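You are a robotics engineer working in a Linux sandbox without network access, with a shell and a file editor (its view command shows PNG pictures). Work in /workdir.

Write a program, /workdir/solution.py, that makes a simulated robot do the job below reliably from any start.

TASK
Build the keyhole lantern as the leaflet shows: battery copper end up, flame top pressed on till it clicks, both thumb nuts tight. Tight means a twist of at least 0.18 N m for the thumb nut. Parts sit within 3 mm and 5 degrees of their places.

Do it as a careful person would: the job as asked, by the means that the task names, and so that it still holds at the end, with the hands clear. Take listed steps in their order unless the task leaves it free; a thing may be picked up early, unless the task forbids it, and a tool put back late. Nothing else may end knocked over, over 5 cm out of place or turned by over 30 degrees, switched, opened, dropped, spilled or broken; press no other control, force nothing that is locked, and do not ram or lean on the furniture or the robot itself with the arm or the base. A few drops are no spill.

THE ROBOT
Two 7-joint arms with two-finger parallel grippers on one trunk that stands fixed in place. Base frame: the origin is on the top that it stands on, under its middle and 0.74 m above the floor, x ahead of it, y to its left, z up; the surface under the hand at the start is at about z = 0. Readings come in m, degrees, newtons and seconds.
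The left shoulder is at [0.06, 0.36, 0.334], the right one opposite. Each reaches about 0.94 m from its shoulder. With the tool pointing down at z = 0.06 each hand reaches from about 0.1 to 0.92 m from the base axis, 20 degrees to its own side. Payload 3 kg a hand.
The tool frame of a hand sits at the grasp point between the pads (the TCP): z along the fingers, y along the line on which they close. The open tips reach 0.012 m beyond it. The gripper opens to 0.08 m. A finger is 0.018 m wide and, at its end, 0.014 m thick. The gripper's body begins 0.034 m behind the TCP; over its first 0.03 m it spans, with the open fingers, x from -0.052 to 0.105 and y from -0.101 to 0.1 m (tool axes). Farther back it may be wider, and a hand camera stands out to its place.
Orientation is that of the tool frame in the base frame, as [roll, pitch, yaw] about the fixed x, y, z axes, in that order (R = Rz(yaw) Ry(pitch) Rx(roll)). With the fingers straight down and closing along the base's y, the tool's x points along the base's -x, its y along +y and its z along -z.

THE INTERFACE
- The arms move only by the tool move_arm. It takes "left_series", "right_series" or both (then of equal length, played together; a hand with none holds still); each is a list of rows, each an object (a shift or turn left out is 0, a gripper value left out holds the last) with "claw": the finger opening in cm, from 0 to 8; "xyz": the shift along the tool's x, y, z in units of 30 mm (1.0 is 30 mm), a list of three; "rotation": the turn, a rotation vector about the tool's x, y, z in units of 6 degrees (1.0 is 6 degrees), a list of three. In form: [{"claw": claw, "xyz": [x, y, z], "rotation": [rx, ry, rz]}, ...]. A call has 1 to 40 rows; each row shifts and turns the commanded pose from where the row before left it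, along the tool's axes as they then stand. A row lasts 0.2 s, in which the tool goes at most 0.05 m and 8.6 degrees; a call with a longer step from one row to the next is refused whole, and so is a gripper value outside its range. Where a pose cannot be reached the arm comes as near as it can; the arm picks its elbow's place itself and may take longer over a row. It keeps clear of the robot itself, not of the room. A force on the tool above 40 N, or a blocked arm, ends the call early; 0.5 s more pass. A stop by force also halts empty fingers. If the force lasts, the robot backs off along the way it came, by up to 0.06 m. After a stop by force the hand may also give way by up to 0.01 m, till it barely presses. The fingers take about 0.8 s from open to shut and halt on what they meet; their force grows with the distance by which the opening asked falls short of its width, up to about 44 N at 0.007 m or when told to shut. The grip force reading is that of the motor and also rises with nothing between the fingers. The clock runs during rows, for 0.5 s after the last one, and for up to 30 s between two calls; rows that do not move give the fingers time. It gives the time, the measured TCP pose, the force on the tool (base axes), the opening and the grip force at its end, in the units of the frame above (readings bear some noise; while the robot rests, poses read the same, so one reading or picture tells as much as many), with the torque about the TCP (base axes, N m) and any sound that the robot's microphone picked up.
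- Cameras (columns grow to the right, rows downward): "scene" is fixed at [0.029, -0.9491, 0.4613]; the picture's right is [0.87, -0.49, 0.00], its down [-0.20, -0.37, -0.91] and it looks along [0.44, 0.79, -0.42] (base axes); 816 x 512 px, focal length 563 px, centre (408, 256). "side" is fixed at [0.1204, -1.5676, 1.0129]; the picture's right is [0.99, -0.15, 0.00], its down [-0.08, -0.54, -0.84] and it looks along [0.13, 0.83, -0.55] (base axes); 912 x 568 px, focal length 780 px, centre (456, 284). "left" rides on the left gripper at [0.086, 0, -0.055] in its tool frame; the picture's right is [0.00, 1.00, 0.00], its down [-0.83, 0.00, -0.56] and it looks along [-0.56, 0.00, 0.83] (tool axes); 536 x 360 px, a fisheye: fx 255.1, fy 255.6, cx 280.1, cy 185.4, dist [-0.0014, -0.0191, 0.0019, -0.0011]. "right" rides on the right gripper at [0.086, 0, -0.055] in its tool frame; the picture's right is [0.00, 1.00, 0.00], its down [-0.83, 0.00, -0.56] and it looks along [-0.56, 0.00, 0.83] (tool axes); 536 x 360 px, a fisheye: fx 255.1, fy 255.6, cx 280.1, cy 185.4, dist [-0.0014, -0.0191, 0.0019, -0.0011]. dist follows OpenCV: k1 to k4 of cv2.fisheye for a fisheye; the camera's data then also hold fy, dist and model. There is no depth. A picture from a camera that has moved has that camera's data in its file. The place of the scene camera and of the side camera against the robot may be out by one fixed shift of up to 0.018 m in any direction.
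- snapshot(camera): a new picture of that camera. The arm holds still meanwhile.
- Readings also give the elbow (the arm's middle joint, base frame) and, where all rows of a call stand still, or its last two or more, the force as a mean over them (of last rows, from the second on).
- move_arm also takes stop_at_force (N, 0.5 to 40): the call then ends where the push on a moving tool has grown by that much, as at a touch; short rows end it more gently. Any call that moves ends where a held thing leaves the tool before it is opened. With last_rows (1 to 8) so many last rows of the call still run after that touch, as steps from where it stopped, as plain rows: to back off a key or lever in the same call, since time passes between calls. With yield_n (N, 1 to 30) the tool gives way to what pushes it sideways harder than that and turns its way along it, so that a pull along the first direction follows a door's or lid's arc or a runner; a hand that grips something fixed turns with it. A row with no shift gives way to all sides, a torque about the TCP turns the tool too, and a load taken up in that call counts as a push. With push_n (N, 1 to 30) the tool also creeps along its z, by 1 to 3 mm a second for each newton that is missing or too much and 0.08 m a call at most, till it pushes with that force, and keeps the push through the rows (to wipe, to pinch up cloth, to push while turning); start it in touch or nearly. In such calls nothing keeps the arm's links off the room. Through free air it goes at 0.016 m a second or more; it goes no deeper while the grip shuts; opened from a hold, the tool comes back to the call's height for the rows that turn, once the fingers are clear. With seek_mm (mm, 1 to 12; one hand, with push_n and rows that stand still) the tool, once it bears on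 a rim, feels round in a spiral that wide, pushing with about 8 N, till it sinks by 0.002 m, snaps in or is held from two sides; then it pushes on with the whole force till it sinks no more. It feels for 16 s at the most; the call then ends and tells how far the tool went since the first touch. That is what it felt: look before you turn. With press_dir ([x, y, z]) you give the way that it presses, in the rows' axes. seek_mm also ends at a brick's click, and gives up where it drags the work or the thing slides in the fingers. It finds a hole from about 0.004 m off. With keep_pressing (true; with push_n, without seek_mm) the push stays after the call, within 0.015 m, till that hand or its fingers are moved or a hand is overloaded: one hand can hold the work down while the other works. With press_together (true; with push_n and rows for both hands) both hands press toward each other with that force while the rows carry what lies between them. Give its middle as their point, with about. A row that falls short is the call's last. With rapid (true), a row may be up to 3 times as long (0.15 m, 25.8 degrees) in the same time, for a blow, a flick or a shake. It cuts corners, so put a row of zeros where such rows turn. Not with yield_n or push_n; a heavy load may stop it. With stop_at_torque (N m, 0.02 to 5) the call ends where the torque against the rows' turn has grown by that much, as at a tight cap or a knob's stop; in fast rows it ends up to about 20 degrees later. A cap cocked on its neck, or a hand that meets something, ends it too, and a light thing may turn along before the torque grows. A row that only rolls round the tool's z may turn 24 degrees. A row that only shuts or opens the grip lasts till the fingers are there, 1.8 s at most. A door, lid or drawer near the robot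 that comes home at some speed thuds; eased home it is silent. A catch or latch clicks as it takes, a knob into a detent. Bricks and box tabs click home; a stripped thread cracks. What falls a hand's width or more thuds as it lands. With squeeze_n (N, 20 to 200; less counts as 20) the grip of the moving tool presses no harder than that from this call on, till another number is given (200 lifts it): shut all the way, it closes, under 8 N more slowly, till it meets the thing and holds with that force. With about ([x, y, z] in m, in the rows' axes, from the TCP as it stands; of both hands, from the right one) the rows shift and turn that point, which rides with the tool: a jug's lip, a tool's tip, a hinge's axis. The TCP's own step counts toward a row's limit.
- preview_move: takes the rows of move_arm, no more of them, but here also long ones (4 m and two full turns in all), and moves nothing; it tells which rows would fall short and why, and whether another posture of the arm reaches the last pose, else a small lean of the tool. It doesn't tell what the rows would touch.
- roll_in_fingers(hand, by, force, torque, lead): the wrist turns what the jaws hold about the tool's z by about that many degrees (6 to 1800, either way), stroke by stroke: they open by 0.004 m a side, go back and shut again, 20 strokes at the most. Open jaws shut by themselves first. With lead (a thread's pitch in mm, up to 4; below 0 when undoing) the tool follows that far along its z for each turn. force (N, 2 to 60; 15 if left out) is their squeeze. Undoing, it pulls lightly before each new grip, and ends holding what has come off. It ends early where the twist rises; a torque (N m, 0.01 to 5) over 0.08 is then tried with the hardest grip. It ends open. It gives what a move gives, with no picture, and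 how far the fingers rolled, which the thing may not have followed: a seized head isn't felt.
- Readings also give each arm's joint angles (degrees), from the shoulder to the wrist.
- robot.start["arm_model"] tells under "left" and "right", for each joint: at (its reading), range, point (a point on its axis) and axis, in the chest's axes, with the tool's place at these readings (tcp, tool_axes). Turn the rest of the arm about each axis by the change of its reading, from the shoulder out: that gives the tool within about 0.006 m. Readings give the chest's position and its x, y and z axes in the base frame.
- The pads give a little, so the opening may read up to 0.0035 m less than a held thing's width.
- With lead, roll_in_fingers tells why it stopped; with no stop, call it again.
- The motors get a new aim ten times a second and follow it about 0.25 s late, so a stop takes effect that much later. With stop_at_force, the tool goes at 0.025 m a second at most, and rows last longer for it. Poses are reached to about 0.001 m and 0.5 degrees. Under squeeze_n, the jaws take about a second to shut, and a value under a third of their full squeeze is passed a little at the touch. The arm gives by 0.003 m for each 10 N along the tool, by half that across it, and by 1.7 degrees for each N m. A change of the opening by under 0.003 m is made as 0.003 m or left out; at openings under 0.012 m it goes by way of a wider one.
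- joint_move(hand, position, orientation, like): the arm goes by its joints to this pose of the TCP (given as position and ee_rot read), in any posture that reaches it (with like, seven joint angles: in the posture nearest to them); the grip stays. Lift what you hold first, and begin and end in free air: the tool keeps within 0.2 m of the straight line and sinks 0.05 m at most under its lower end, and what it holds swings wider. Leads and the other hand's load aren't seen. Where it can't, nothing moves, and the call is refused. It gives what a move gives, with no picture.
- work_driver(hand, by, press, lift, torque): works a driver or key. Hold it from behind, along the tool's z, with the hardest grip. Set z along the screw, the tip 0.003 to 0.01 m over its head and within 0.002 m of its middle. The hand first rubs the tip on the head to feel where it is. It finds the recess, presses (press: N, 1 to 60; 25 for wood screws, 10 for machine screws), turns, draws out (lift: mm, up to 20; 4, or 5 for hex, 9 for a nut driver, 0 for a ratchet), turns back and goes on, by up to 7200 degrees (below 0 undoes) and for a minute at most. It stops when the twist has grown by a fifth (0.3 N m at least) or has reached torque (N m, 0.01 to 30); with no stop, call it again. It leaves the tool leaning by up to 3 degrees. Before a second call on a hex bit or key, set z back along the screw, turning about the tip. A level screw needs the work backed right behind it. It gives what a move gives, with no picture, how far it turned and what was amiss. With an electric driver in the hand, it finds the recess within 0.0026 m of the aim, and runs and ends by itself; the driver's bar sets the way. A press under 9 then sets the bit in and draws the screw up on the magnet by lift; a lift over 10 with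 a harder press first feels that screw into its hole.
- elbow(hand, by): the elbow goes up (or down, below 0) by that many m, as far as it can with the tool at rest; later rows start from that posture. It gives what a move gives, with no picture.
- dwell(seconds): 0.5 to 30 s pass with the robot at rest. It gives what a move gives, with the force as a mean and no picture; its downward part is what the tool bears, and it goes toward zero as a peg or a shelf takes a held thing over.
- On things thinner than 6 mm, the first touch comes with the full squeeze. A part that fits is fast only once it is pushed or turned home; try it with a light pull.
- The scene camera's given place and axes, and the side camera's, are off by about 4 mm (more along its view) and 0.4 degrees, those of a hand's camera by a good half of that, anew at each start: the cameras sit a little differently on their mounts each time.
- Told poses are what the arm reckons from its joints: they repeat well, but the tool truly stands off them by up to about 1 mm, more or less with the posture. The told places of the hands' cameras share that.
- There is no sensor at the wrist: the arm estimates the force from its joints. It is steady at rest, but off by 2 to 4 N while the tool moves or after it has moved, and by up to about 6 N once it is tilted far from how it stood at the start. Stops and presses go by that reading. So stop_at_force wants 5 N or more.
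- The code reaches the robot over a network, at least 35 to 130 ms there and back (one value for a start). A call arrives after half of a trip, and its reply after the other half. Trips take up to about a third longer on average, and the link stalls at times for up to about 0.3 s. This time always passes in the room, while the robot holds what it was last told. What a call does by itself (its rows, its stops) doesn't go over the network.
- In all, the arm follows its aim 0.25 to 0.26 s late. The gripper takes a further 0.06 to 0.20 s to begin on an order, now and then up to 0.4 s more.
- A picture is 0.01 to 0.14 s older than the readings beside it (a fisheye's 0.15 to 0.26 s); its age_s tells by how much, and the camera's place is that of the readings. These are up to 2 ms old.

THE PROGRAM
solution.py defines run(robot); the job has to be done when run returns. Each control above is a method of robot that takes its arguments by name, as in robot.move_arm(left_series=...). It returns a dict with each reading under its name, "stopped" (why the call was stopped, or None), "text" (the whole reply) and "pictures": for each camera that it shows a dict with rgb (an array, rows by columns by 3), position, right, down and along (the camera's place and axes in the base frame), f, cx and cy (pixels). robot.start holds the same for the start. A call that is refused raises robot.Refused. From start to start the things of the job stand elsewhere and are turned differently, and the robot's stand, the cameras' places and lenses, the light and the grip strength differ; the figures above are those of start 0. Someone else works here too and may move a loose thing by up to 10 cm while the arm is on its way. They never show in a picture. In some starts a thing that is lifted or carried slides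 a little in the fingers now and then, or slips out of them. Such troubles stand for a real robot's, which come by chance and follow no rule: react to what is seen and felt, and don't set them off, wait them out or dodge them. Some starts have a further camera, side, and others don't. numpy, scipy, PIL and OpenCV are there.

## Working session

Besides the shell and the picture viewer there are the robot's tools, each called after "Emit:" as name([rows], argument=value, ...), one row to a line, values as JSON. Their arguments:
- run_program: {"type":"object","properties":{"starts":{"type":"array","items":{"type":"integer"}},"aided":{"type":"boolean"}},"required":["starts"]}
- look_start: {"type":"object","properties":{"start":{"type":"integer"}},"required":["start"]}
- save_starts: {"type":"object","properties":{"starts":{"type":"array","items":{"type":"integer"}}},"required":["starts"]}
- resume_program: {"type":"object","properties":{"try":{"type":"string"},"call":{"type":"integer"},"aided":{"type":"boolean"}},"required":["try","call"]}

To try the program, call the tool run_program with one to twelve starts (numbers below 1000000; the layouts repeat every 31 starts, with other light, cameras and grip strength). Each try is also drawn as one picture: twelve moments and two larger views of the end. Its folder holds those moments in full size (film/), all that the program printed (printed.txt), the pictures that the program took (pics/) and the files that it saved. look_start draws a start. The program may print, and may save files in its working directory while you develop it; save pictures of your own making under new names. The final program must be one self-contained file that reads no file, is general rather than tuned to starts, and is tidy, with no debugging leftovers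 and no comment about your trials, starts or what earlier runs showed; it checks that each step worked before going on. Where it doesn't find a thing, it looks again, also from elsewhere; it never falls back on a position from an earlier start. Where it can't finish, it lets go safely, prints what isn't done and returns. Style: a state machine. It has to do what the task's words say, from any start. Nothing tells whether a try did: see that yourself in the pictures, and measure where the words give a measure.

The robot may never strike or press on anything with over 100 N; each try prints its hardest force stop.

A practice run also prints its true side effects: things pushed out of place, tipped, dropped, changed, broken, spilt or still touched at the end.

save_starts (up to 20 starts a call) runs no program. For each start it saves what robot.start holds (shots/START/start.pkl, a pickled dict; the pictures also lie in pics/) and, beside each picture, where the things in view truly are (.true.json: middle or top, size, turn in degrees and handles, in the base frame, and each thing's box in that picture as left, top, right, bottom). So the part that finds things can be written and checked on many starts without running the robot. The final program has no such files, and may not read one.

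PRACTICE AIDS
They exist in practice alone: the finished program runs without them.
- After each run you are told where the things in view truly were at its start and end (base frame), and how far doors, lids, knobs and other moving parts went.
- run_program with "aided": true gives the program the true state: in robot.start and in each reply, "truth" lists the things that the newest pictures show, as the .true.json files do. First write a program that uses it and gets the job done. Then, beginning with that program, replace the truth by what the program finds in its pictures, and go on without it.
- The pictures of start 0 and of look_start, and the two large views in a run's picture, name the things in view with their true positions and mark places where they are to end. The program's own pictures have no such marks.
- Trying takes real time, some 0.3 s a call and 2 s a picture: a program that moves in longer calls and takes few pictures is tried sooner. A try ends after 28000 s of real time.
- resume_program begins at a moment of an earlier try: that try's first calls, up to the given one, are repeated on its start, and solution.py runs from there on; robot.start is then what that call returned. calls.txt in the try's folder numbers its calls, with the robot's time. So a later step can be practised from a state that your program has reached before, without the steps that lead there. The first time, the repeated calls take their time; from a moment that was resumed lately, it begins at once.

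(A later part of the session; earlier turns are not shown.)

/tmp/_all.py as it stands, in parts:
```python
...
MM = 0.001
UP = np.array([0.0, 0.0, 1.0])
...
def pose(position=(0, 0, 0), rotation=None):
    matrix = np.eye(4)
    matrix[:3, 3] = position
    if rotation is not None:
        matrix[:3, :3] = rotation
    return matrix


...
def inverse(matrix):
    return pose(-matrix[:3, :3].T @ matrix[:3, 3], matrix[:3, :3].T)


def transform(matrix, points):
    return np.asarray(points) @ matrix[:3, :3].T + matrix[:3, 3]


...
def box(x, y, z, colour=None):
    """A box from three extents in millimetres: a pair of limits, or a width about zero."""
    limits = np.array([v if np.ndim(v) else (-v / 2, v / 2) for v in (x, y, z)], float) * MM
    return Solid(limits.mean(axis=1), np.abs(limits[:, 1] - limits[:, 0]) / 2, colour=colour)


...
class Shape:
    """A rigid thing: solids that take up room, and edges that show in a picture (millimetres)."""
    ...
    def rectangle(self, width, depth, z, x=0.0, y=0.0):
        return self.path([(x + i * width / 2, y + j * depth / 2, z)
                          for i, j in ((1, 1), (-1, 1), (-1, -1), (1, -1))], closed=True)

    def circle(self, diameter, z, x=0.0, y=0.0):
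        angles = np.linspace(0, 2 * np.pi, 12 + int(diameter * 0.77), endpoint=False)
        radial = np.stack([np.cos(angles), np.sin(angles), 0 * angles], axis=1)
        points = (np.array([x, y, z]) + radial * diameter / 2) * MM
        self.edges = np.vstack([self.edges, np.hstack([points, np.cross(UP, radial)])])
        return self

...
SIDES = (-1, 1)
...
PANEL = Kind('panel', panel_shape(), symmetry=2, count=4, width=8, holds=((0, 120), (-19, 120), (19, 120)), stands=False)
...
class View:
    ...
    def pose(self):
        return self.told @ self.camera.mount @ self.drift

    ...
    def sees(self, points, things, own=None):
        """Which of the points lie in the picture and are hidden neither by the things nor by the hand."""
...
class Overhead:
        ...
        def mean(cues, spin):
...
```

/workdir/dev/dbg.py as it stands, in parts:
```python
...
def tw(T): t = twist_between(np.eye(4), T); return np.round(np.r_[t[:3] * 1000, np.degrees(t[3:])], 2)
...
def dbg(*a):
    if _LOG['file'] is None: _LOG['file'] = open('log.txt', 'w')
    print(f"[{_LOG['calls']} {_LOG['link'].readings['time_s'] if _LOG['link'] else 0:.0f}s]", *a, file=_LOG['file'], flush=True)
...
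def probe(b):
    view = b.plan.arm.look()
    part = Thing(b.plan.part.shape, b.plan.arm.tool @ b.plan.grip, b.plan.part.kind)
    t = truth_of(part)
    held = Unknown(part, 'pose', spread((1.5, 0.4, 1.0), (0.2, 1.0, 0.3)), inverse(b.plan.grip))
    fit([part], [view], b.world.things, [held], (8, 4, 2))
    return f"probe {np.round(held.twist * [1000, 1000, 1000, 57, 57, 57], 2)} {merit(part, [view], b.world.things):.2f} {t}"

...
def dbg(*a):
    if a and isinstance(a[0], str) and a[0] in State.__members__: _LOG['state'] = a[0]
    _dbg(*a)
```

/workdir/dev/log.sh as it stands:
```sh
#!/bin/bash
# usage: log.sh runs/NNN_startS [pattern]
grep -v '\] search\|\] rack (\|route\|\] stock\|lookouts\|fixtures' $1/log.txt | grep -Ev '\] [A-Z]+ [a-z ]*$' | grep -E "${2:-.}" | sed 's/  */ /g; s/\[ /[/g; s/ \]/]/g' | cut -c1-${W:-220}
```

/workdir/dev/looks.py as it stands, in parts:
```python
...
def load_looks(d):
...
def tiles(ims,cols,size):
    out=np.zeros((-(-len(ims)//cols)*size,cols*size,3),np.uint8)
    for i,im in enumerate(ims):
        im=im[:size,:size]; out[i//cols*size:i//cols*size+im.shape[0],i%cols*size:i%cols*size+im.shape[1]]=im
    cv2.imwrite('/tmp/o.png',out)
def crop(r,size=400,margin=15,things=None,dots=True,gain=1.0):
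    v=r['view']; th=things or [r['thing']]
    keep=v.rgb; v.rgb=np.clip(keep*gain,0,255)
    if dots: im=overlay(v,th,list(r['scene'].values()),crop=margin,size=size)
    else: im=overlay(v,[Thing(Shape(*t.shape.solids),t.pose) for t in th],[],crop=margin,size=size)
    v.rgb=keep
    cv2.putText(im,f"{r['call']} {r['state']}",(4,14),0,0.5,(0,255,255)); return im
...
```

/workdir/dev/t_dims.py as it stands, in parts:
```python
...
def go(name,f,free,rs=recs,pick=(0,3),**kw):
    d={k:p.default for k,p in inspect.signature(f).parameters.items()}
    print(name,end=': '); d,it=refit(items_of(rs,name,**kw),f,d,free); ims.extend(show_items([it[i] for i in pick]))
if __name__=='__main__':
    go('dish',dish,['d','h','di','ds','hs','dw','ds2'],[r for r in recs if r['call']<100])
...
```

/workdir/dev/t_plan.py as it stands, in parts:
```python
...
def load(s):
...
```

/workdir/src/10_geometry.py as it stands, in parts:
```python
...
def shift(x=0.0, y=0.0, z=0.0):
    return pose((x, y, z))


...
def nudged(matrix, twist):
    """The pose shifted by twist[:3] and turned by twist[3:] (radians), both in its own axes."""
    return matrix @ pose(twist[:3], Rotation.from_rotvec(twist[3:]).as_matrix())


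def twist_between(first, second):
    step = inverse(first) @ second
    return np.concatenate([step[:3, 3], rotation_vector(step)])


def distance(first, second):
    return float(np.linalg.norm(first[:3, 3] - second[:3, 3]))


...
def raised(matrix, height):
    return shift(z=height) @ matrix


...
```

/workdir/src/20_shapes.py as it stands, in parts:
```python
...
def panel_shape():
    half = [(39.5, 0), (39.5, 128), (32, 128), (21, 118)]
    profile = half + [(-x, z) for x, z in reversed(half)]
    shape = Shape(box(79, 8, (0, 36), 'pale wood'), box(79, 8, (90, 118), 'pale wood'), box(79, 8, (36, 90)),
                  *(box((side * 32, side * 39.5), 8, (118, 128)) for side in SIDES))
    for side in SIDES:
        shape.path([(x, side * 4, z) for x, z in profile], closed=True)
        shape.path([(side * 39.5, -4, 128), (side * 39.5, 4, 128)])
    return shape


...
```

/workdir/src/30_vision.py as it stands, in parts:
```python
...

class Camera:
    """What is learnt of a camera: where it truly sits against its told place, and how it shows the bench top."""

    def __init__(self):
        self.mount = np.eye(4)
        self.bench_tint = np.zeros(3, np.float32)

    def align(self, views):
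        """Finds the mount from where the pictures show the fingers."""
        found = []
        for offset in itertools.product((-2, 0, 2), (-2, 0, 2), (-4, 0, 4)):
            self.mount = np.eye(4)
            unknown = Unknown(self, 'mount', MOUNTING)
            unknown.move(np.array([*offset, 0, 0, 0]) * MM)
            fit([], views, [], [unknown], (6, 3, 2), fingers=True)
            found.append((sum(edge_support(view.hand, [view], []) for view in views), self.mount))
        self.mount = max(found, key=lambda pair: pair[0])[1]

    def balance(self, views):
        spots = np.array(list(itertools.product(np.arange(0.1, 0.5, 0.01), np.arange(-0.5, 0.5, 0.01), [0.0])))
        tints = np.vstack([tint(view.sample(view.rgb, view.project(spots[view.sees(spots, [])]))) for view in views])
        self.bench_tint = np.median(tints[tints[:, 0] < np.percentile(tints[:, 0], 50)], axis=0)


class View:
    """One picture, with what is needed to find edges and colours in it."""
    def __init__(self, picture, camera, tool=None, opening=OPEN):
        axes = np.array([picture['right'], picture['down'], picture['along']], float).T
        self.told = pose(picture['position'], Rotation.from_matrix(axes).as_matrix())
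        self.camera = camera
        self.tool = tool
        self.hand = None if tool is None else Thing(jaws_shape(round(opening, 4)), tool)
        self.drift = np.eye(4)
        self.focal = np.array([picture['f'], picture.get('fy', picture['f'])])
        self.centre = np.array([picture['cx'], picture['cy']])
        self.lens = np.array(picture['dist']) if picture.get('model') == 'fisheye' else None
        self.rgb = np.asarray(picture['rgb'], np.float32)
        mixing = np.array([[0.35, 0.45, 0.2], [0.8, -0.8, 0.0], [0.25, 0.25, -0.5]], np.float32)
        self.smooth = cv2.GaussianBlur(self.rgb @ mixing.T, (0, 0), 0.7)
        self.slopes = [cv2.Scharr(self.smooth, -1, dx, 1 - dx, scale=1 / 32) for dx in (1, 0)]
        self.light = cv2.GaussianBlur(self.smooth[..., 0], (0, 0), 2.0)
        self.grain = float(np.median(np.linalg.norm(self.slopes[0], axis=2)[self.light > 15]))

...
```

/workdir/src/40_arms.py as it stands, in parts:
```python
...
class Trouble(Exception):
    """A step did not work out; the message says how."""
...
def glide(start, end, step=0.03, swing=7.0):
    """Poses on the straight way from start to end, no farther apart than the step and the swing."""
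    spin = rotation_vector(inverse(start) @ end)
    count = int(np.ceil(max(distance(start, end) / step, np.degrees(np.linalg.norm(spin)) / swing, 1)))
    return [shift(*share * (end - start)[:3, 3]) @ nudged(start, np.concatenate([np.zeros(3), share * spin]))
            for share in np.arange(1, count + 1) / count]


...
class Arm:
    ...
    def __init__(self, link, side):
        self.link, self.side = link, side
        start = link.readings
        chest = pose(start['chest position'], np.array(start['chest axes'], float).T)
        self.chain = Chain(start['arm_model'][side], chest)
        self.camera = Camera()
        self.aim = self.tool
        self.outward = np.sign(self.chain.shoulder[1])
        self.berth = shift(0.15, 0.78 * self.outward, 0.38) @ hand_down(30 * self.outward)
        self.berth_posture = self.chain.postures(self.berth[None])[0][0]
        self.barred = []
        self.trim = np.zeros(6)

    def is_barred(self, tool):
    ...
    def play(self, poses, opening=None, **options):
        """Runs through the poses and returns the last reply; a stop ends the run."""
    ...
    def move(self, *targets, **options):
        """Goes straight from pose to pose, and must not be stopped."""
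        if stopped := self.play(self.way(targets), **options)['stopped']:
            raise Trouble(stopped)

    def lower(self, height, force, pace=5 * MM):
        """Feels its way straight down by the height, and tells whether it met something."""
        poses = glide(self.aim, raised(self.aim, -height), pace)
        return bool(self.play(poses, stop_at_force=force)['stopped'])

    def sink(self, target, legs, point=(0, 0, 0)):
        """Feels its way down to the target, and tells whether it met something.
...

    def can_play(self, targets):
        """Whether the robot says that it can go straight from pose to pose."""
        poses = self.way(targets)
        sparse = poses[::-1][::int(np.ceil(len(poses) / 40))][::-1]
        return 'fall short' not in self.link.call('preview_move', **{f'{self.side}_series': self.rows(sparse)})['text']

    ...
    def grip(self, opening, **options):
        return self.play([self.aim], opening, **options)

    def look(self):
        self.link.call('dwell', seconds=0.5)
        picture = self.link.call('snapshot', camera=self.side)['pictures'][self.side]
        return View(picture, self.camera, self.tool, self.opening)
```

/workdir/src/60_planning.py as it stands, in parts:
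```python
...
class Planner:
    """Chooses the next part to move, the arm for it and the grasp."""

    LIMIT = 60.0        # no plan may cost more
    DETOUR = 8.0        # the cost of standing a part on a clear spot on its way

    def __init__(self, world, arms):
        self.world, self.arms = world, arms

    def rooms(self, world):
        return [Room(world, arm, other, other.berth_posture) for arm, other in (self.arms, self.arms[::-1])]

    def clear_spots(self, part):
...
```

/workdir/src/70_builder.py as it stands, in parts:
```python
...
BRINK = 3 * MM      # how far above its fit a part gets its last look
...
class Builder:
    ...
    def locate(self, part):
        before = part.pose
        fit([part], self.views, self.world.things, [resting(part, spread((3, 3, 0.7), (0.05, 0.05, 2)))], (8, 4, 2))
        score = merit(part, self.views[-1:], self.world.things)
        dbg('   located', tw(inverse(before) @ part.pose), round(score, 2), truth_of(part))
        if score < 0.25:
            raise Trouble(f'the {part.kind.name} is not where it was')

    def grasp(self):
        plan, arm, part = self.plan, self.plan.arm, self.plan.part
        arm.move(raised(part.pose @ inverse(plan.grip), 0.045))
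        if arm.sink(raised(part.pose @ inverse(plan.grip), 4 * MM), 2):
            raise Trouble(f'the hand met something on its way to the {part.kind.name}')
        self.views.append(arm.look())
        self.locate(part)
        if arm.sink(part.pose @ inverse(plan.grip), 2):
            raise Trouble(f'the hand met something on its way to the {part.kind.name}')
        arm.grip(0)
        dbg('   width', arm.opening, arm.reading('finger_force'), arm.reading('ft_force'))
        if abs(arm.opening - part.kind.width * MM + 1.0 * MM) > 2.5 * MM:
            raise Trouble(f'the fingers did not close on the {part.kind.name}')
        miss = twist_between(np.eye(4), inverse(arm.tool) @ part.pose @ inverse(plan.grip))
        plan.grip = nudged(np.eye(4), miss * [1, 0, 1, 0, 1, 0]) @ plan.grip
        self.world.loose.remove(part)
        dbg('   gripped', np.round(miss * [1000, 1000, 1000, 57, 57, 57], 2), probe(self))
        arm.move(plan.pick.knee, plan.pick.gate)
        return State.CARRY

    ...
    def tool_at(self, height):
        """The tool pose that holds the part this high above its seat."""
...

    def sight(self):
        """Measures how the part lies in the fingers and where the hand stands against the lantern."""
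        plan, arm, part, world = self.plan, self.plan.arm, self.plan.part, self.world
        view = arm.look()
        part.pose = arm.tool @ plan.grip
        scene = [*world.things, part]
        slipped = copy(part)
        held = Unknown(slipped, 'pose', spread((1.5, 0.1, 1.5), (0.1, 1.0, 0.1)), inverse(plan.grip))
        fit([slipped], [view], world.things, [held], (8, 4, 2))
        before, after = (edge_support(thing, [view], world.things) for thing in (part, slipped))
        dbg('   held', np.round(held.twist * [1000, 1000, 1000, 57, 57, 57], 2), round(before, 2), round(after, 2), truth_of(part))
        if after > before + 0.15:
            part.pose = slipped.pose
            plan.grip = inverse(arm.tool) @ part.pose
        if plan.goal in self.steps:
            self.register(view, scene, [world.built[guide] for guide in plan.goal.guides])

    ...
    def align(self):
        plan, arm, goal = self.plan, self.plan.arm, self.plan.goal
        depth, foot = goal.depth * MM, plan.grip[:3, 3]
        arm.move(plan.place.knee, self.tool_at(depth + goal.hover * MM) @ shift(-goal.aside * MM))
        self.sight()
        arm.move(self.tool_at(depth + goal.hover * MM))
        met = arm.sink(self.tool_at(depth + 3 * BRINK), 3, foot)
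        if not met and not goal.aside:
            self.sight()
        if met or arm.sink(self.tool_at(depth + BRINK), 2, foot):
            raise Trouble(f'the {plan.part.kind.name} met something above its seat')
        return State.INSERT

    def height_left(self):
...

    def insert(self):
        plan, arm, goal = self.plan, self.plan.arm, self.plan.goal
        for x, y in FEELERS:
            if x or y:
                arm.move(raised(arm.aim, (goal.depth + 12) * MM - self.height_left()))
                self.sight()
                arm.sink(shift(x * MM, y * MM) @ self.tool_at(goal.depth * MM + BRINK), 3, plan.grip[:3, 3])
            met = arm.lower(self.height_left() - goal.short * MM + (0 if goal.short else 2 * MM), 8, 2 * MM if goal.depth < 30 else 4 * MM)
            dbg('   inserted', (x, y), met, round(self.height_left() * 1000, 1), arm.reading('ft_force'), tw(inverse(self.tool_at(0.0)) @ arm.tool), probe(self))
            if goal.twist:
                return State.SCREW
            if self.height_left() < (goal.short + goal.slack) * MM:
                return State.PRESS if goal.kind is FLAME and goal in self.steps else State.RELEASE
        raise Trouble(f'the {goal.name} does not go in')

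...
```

Emit:
run_program(starts=[6])

```text
start 6: the program ran to its end; ended at 228 s after 140 calls; force stops 0; side effects: none; picture: runs/016_start6/film.png
truly, at the start (base frame, m): grooved post middle [0.392, 0.371, 0.084], turned -95.0 degrees; lantern panel middle [0.357, 0.234, 0.072], turned -95.0 degrees; grooved post middle [0.471, 0.364, 0.084], turned -95.0 degrees; lantern panel middle [0.398, 0.231, 0.072], turned -95.0 degrees; grooved post middle [0.386, 0.311, 0.084], turned -95.0 degrees; lantern panel middle [0.44, 0.227, 0.072], turned -95.0 degrees; grooved post middle [0.466, 0.304, 0.084], turned -95.0 degrees; lantern panel middle [0.482, 0.223, 0.072], turned -95.0 degrees; candle dish middle [0.161, 0.069, 0.008], turned 37.0 degrees; candle body middle [0.147, -0.244, 0.021], turned 149.0 degrees; battery middle [0.336, -0.227, 0.025], turned 105.0 degrees; amber tube middle [0.135, -0.02, 0.049], turned -90.0 degrees; lantern roof middle [0.462, -0.413, 0.015], turned 37.0 degrees; lantern handle middle [0.452, -0.042, 0.027], turned 96.0 degrees; flame top middle [0.208, -0.203, 0.02], turned -1.0 degrees; thumb nut middle [0.293, -0.333, 0.009], turned -82.0 degrees
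truly, at the end (base frame, m): grooved post middle [0.392, 0.371, 0.084], turned -95.0 degrees; lantern panel middle [0.357, 0.234, 0.072], turned -95.0 degrees; grooved post middle [0.471, 0.364, 0.084], turned -95.0 degrees; lantern panel middle [0.398, 0.231, 0.072], turned -95.0 degrees; grooved post middle [0.386, 0.311, 0.084], turned -95.0 degrees; lantern panel middle [0.44, 0.227, 0.072], turned -95.0 degrees; grooved post middle [0.466, 0.304, 0.084], turned -95.0 degrees; lantern panel middle [0.482, 0.223, 0.072], turned -95.0 degrees; candle dish middle [0.161, 0.069, 0.008], turned 37.0 degrees; candle body middle [0.147, -0.244, 0.021], turned 149.0 degrees; battery middle [0.336, -0.227, 0.025], turned 105.0 degrees; amber tube middle [0.135, -0.02, 0.049], turned -90.0 degrees; lantern roof middle [0.462, -0.413, 0.015], turned 37.0 degrees; lantern handle middle [0.452, -0.042, 0.027], turned 96.0 degrees; flame top middle [0.208, -0.203, 0.02], turned -1.0 degrees; thumb nut middle [0.293, -0.333, 0.009], turned -82.0 degrees
plain 1 mean [0.14 0.23 0.26 0.28 0.21] rms [0.27 0.34 0.33 0.49 0.38]
plain 2 mean [0.02 0.24 0.19 0.16 0.25] rms [0.2  0.32 0.24 0.37 0.34]
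wobble 1 mean [-0.11 -0.01  0.2  -0.11 -0.09] rms [0.27 0.25 0.33 0.32 0.3 ]
wobble 2 mean [-0.13  0.14  0.16 -0.15  0.14] rms [0.28 0.26 0.33 0.42 0.26]
wobble-slow 1 mean [ 0.07 -0.09  0.13 -0.07 -0.2 ] rms [0.27 0.25 0.34 0.3  0.3 ]
wobble-slow 2 mean [ 0.01  0.06  0.09 -0.17  0.02] rms [0.23 0.23 0.29 0.29 0.23]
trim 1 mean [ 0.02 -0.09  0.18 -0.07 -0.23] rms [0.37 0.34 0.37 0.41 0.37]
trim 2 mean [ 0.12  0.18 -0.03 -0.05  0.12] rms [0.32 0.3  0.13 0.32 0.26]
```

View /tmp/o.png

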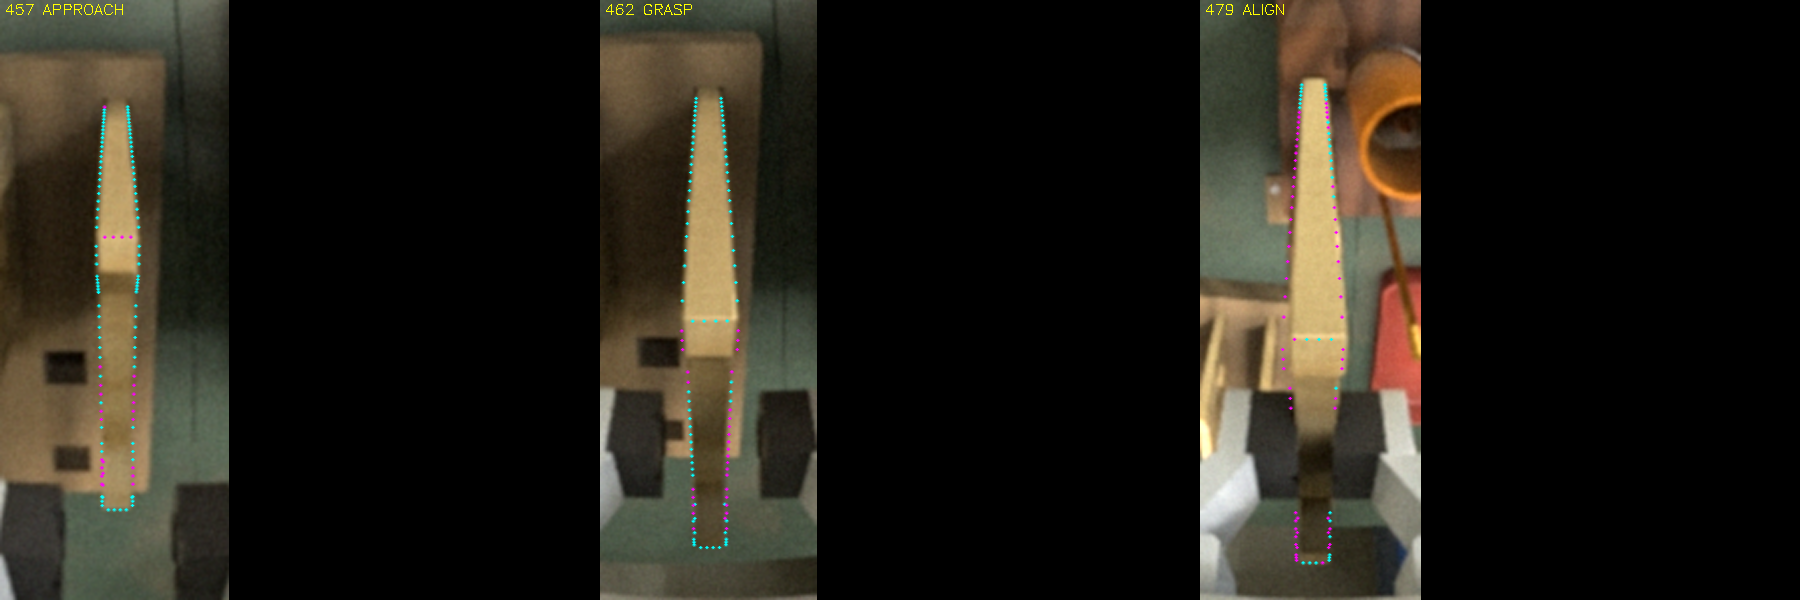

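```bash
cd /workdir && cat > /tmp/t.py <<'E'
exec(open('/workdir/dev/looks.py').read())
recs=pickle.load(open('runs/015_start6/looks.pkl','rb'))
for side in ('left','right'):
    D=[]
    for r in recs:
        if r['side']!=side: continue
        T=r['told']@inverse(_M); D.append([r['call'],*((r['tool']-T)[:3,3]*1000),*tw(inverse(T)@r['tool'])])
    D=np.array(D); print(side,len(D),'mean',D.mean(0).round(2)[1:],'sd',D.std(0).round(2)[1:])
    print(D[10:22].round(2))
E
python3 /tmp/t.py
```

```text
left 61 mean [ 0.12 -0.    0.36 -0.12  0.12 -0.37 -0.02 -0.03 -0.06] sd [0.18 0.21 0.18 0.17 0.16 0.18 0.07 0.08 0.03]
[[ 75.     0.26   0.1    0.26   0.22   0.18  -0.26  -0.     0.06  -0.04]
 [ 79.    -0.04  -0.08   0.24  -0.09   0.    -0.24  -0.     0.07  -0.03]
 [ 85.     0.22  -0.14   0.21  -0.06   0.26  -0.2   -0.01   0.05   0.  ]
 [ 90.     0.13  -0.24   0.31  -0.22   0.23  -0.27   0.01   0.04  -0.02]
 [ 95.     0.08  -0.12   0.21  -0.11   0.13  -0.19  -0.05   0.04  -0.05]
 [101.     0.27  -0.17   0.19   0.22  -0.15  -0.26   0.05  -0.04  -0.05]
 [107.    -0.11   0.08   0.26  -0.19   0.06  -0.22   0.07  -0.09  -0.07]
 [112.     0.03   0.21   0.37  -0.25  -0.13  -0.32   0.11  -0.02  -0.06]
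 [116.    -0.22  -0.14   0.56  -0.14   0.26  -0.54   0.11  -0.03  -0.1 ]
 [122.    -0.03   0.05   0.25  -0.03  -0.05  -0.25   0.04   0.07  -0.06]
 [127.    -0.21  -0.12   0.22  -0.21   0.12  -0.22   0.04   0.09  -0.04]
 [132.    -0.02   0.     0.33  -0.02  -0.    -0.33   0.08   0.08  -0.05]]
right 38 mean [-0.33  0.1  -0.22 -0.12  0.53  0.23  0.06 -0.06 -0.07] sd [0.32 0.39 0.17 0.17 0.2  0.17 0.06 0.06 0.04]
[[228.    -0.51  -0.04  -0.36  -0.22   0.47   0.36   0.12  -0.06  -0.03]
 [231.    -0.3   -0.3   -0.01   0.11   0.41   0.01   0.14   0.    -0.03]
 [237.    -0.21  -0.12  -0.14  -0.     0.24   0.14   0.07  -0.07  -0.12]
 [240.    -0.69  -0.45  -0.62   0.03   0.82   0.62   0.1    0.01  -0.13]
 [246.    -0.52   0.18  -0.51  -0.42   0.35   0.51   0.1    0.01  -0.11]
 [250.    -0.39  -0.17  -0.25  -0.05   0.43   0.25   0.14  -0.    -0.1 ]
 [339.    -0.31   0.04  -0.37  -0.01   0.31   0.37   0.04  -0.12  -0.05]
 [344.    -0.6   -0.16  -0.27   0.21   0.58   0.27   0.04  -0.12  -0.05]
 [349.    -0.35   0.24  -0.16  -0.21   0.37   0.16   0.08  -0.12  -0.04]
 [355.     0.01   0.63  -0.19  -0.01   0.63   0.19  -0.05  -0.11  -0.11]
 [361.     0.33   0.85  -0.06  -0.33   0.85   0.06  -0.06  -0.13  -0.12]
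 [366.     0.24   0.64  -0.03  -0.25   0.64   0.03  -0.07  -0.15  -0.01]]
```

```bash
cd /workdir && cat > /tmp/t.py <<'E'
exec(open('/workdir/dev/looks.py').read())
recs,cams=load_looks('runs/015_start6')
best=[]
for r in recs:
    if r['call']>450: continue
    for t in r['scene'].values():
        if t.kind is PANEL:
            e=transform(inverse(t.pose),r['view'].pose[:3,3]); top=transform(t.pose,[(39,0,0.128*1000),(-39,0,128)]*np.array(MM))
            vis=r['view'].sees(top+UP*MM,list(r['scene'].values())).all()
            d=np.linalg.norm(e-[0,0,0.12]); best.append((vis*abs(e[1])/d**2,r['call'],r,t))
best.sort(key=lambda b:-b[0]); print([(round(b[0],1),b[1]) for b in best[:6]])
rs=[r for r in recs if 'part' in r and r['part'][1]=='post']
tiles([crop(b[2],640,10,things=[b[3]],gain=1.2) for b in best[:2]]+[crop(rs[-3],640,25,gain=2.0)],3,640)
E
python3 /tmp/t.py; python3 -c "
import json,glob
d=json.load(open(glob.glob('/workdir/shots/6/pics/*scene.true.json')[0])); d=d['things'] if isinstance(d,dict) else d
seen=set()
for t in d:
    if t['name'] not in seen: seen.add(t['name']); print(t['name'],t.get('size'))"
```

```text
[(np.float64(4.5), 389), (np.float64(3.9), 389), (np.float64(3.8), 384), (np.float64(3.7), 339), (np.float64(3.1), 379), (np.float64(3.1), 308)]
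grooved post [0.024, 0.024, 0.144]
lantern panel [0.079, 0.008, 0.128]
candle dish [0.059, 0.059, 0.015]
candle body [0.036, 0.036, 0.042]
battery [0.014, 0.014, 0.05]
amber tube [0.051, 0.051, 0.098]
lantern roof [0.19, 0.14, 0.029]
lantern handle [0.182, 0.022, 0.054]
flame top [0.036, 0.036, 0.04]
thumb nut [0.026, 0.026, 0.017]
```

View /tmp/o.png

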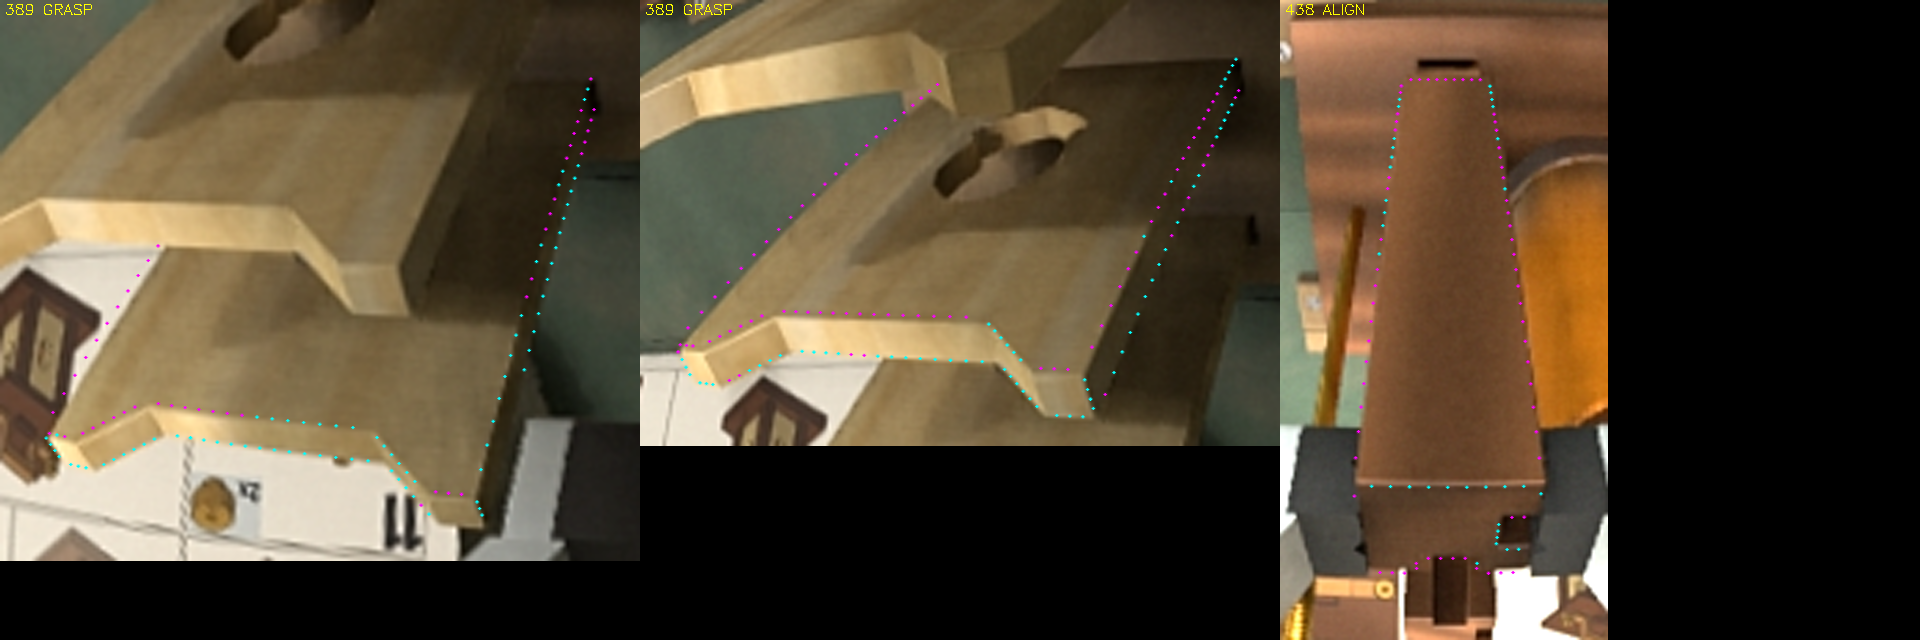

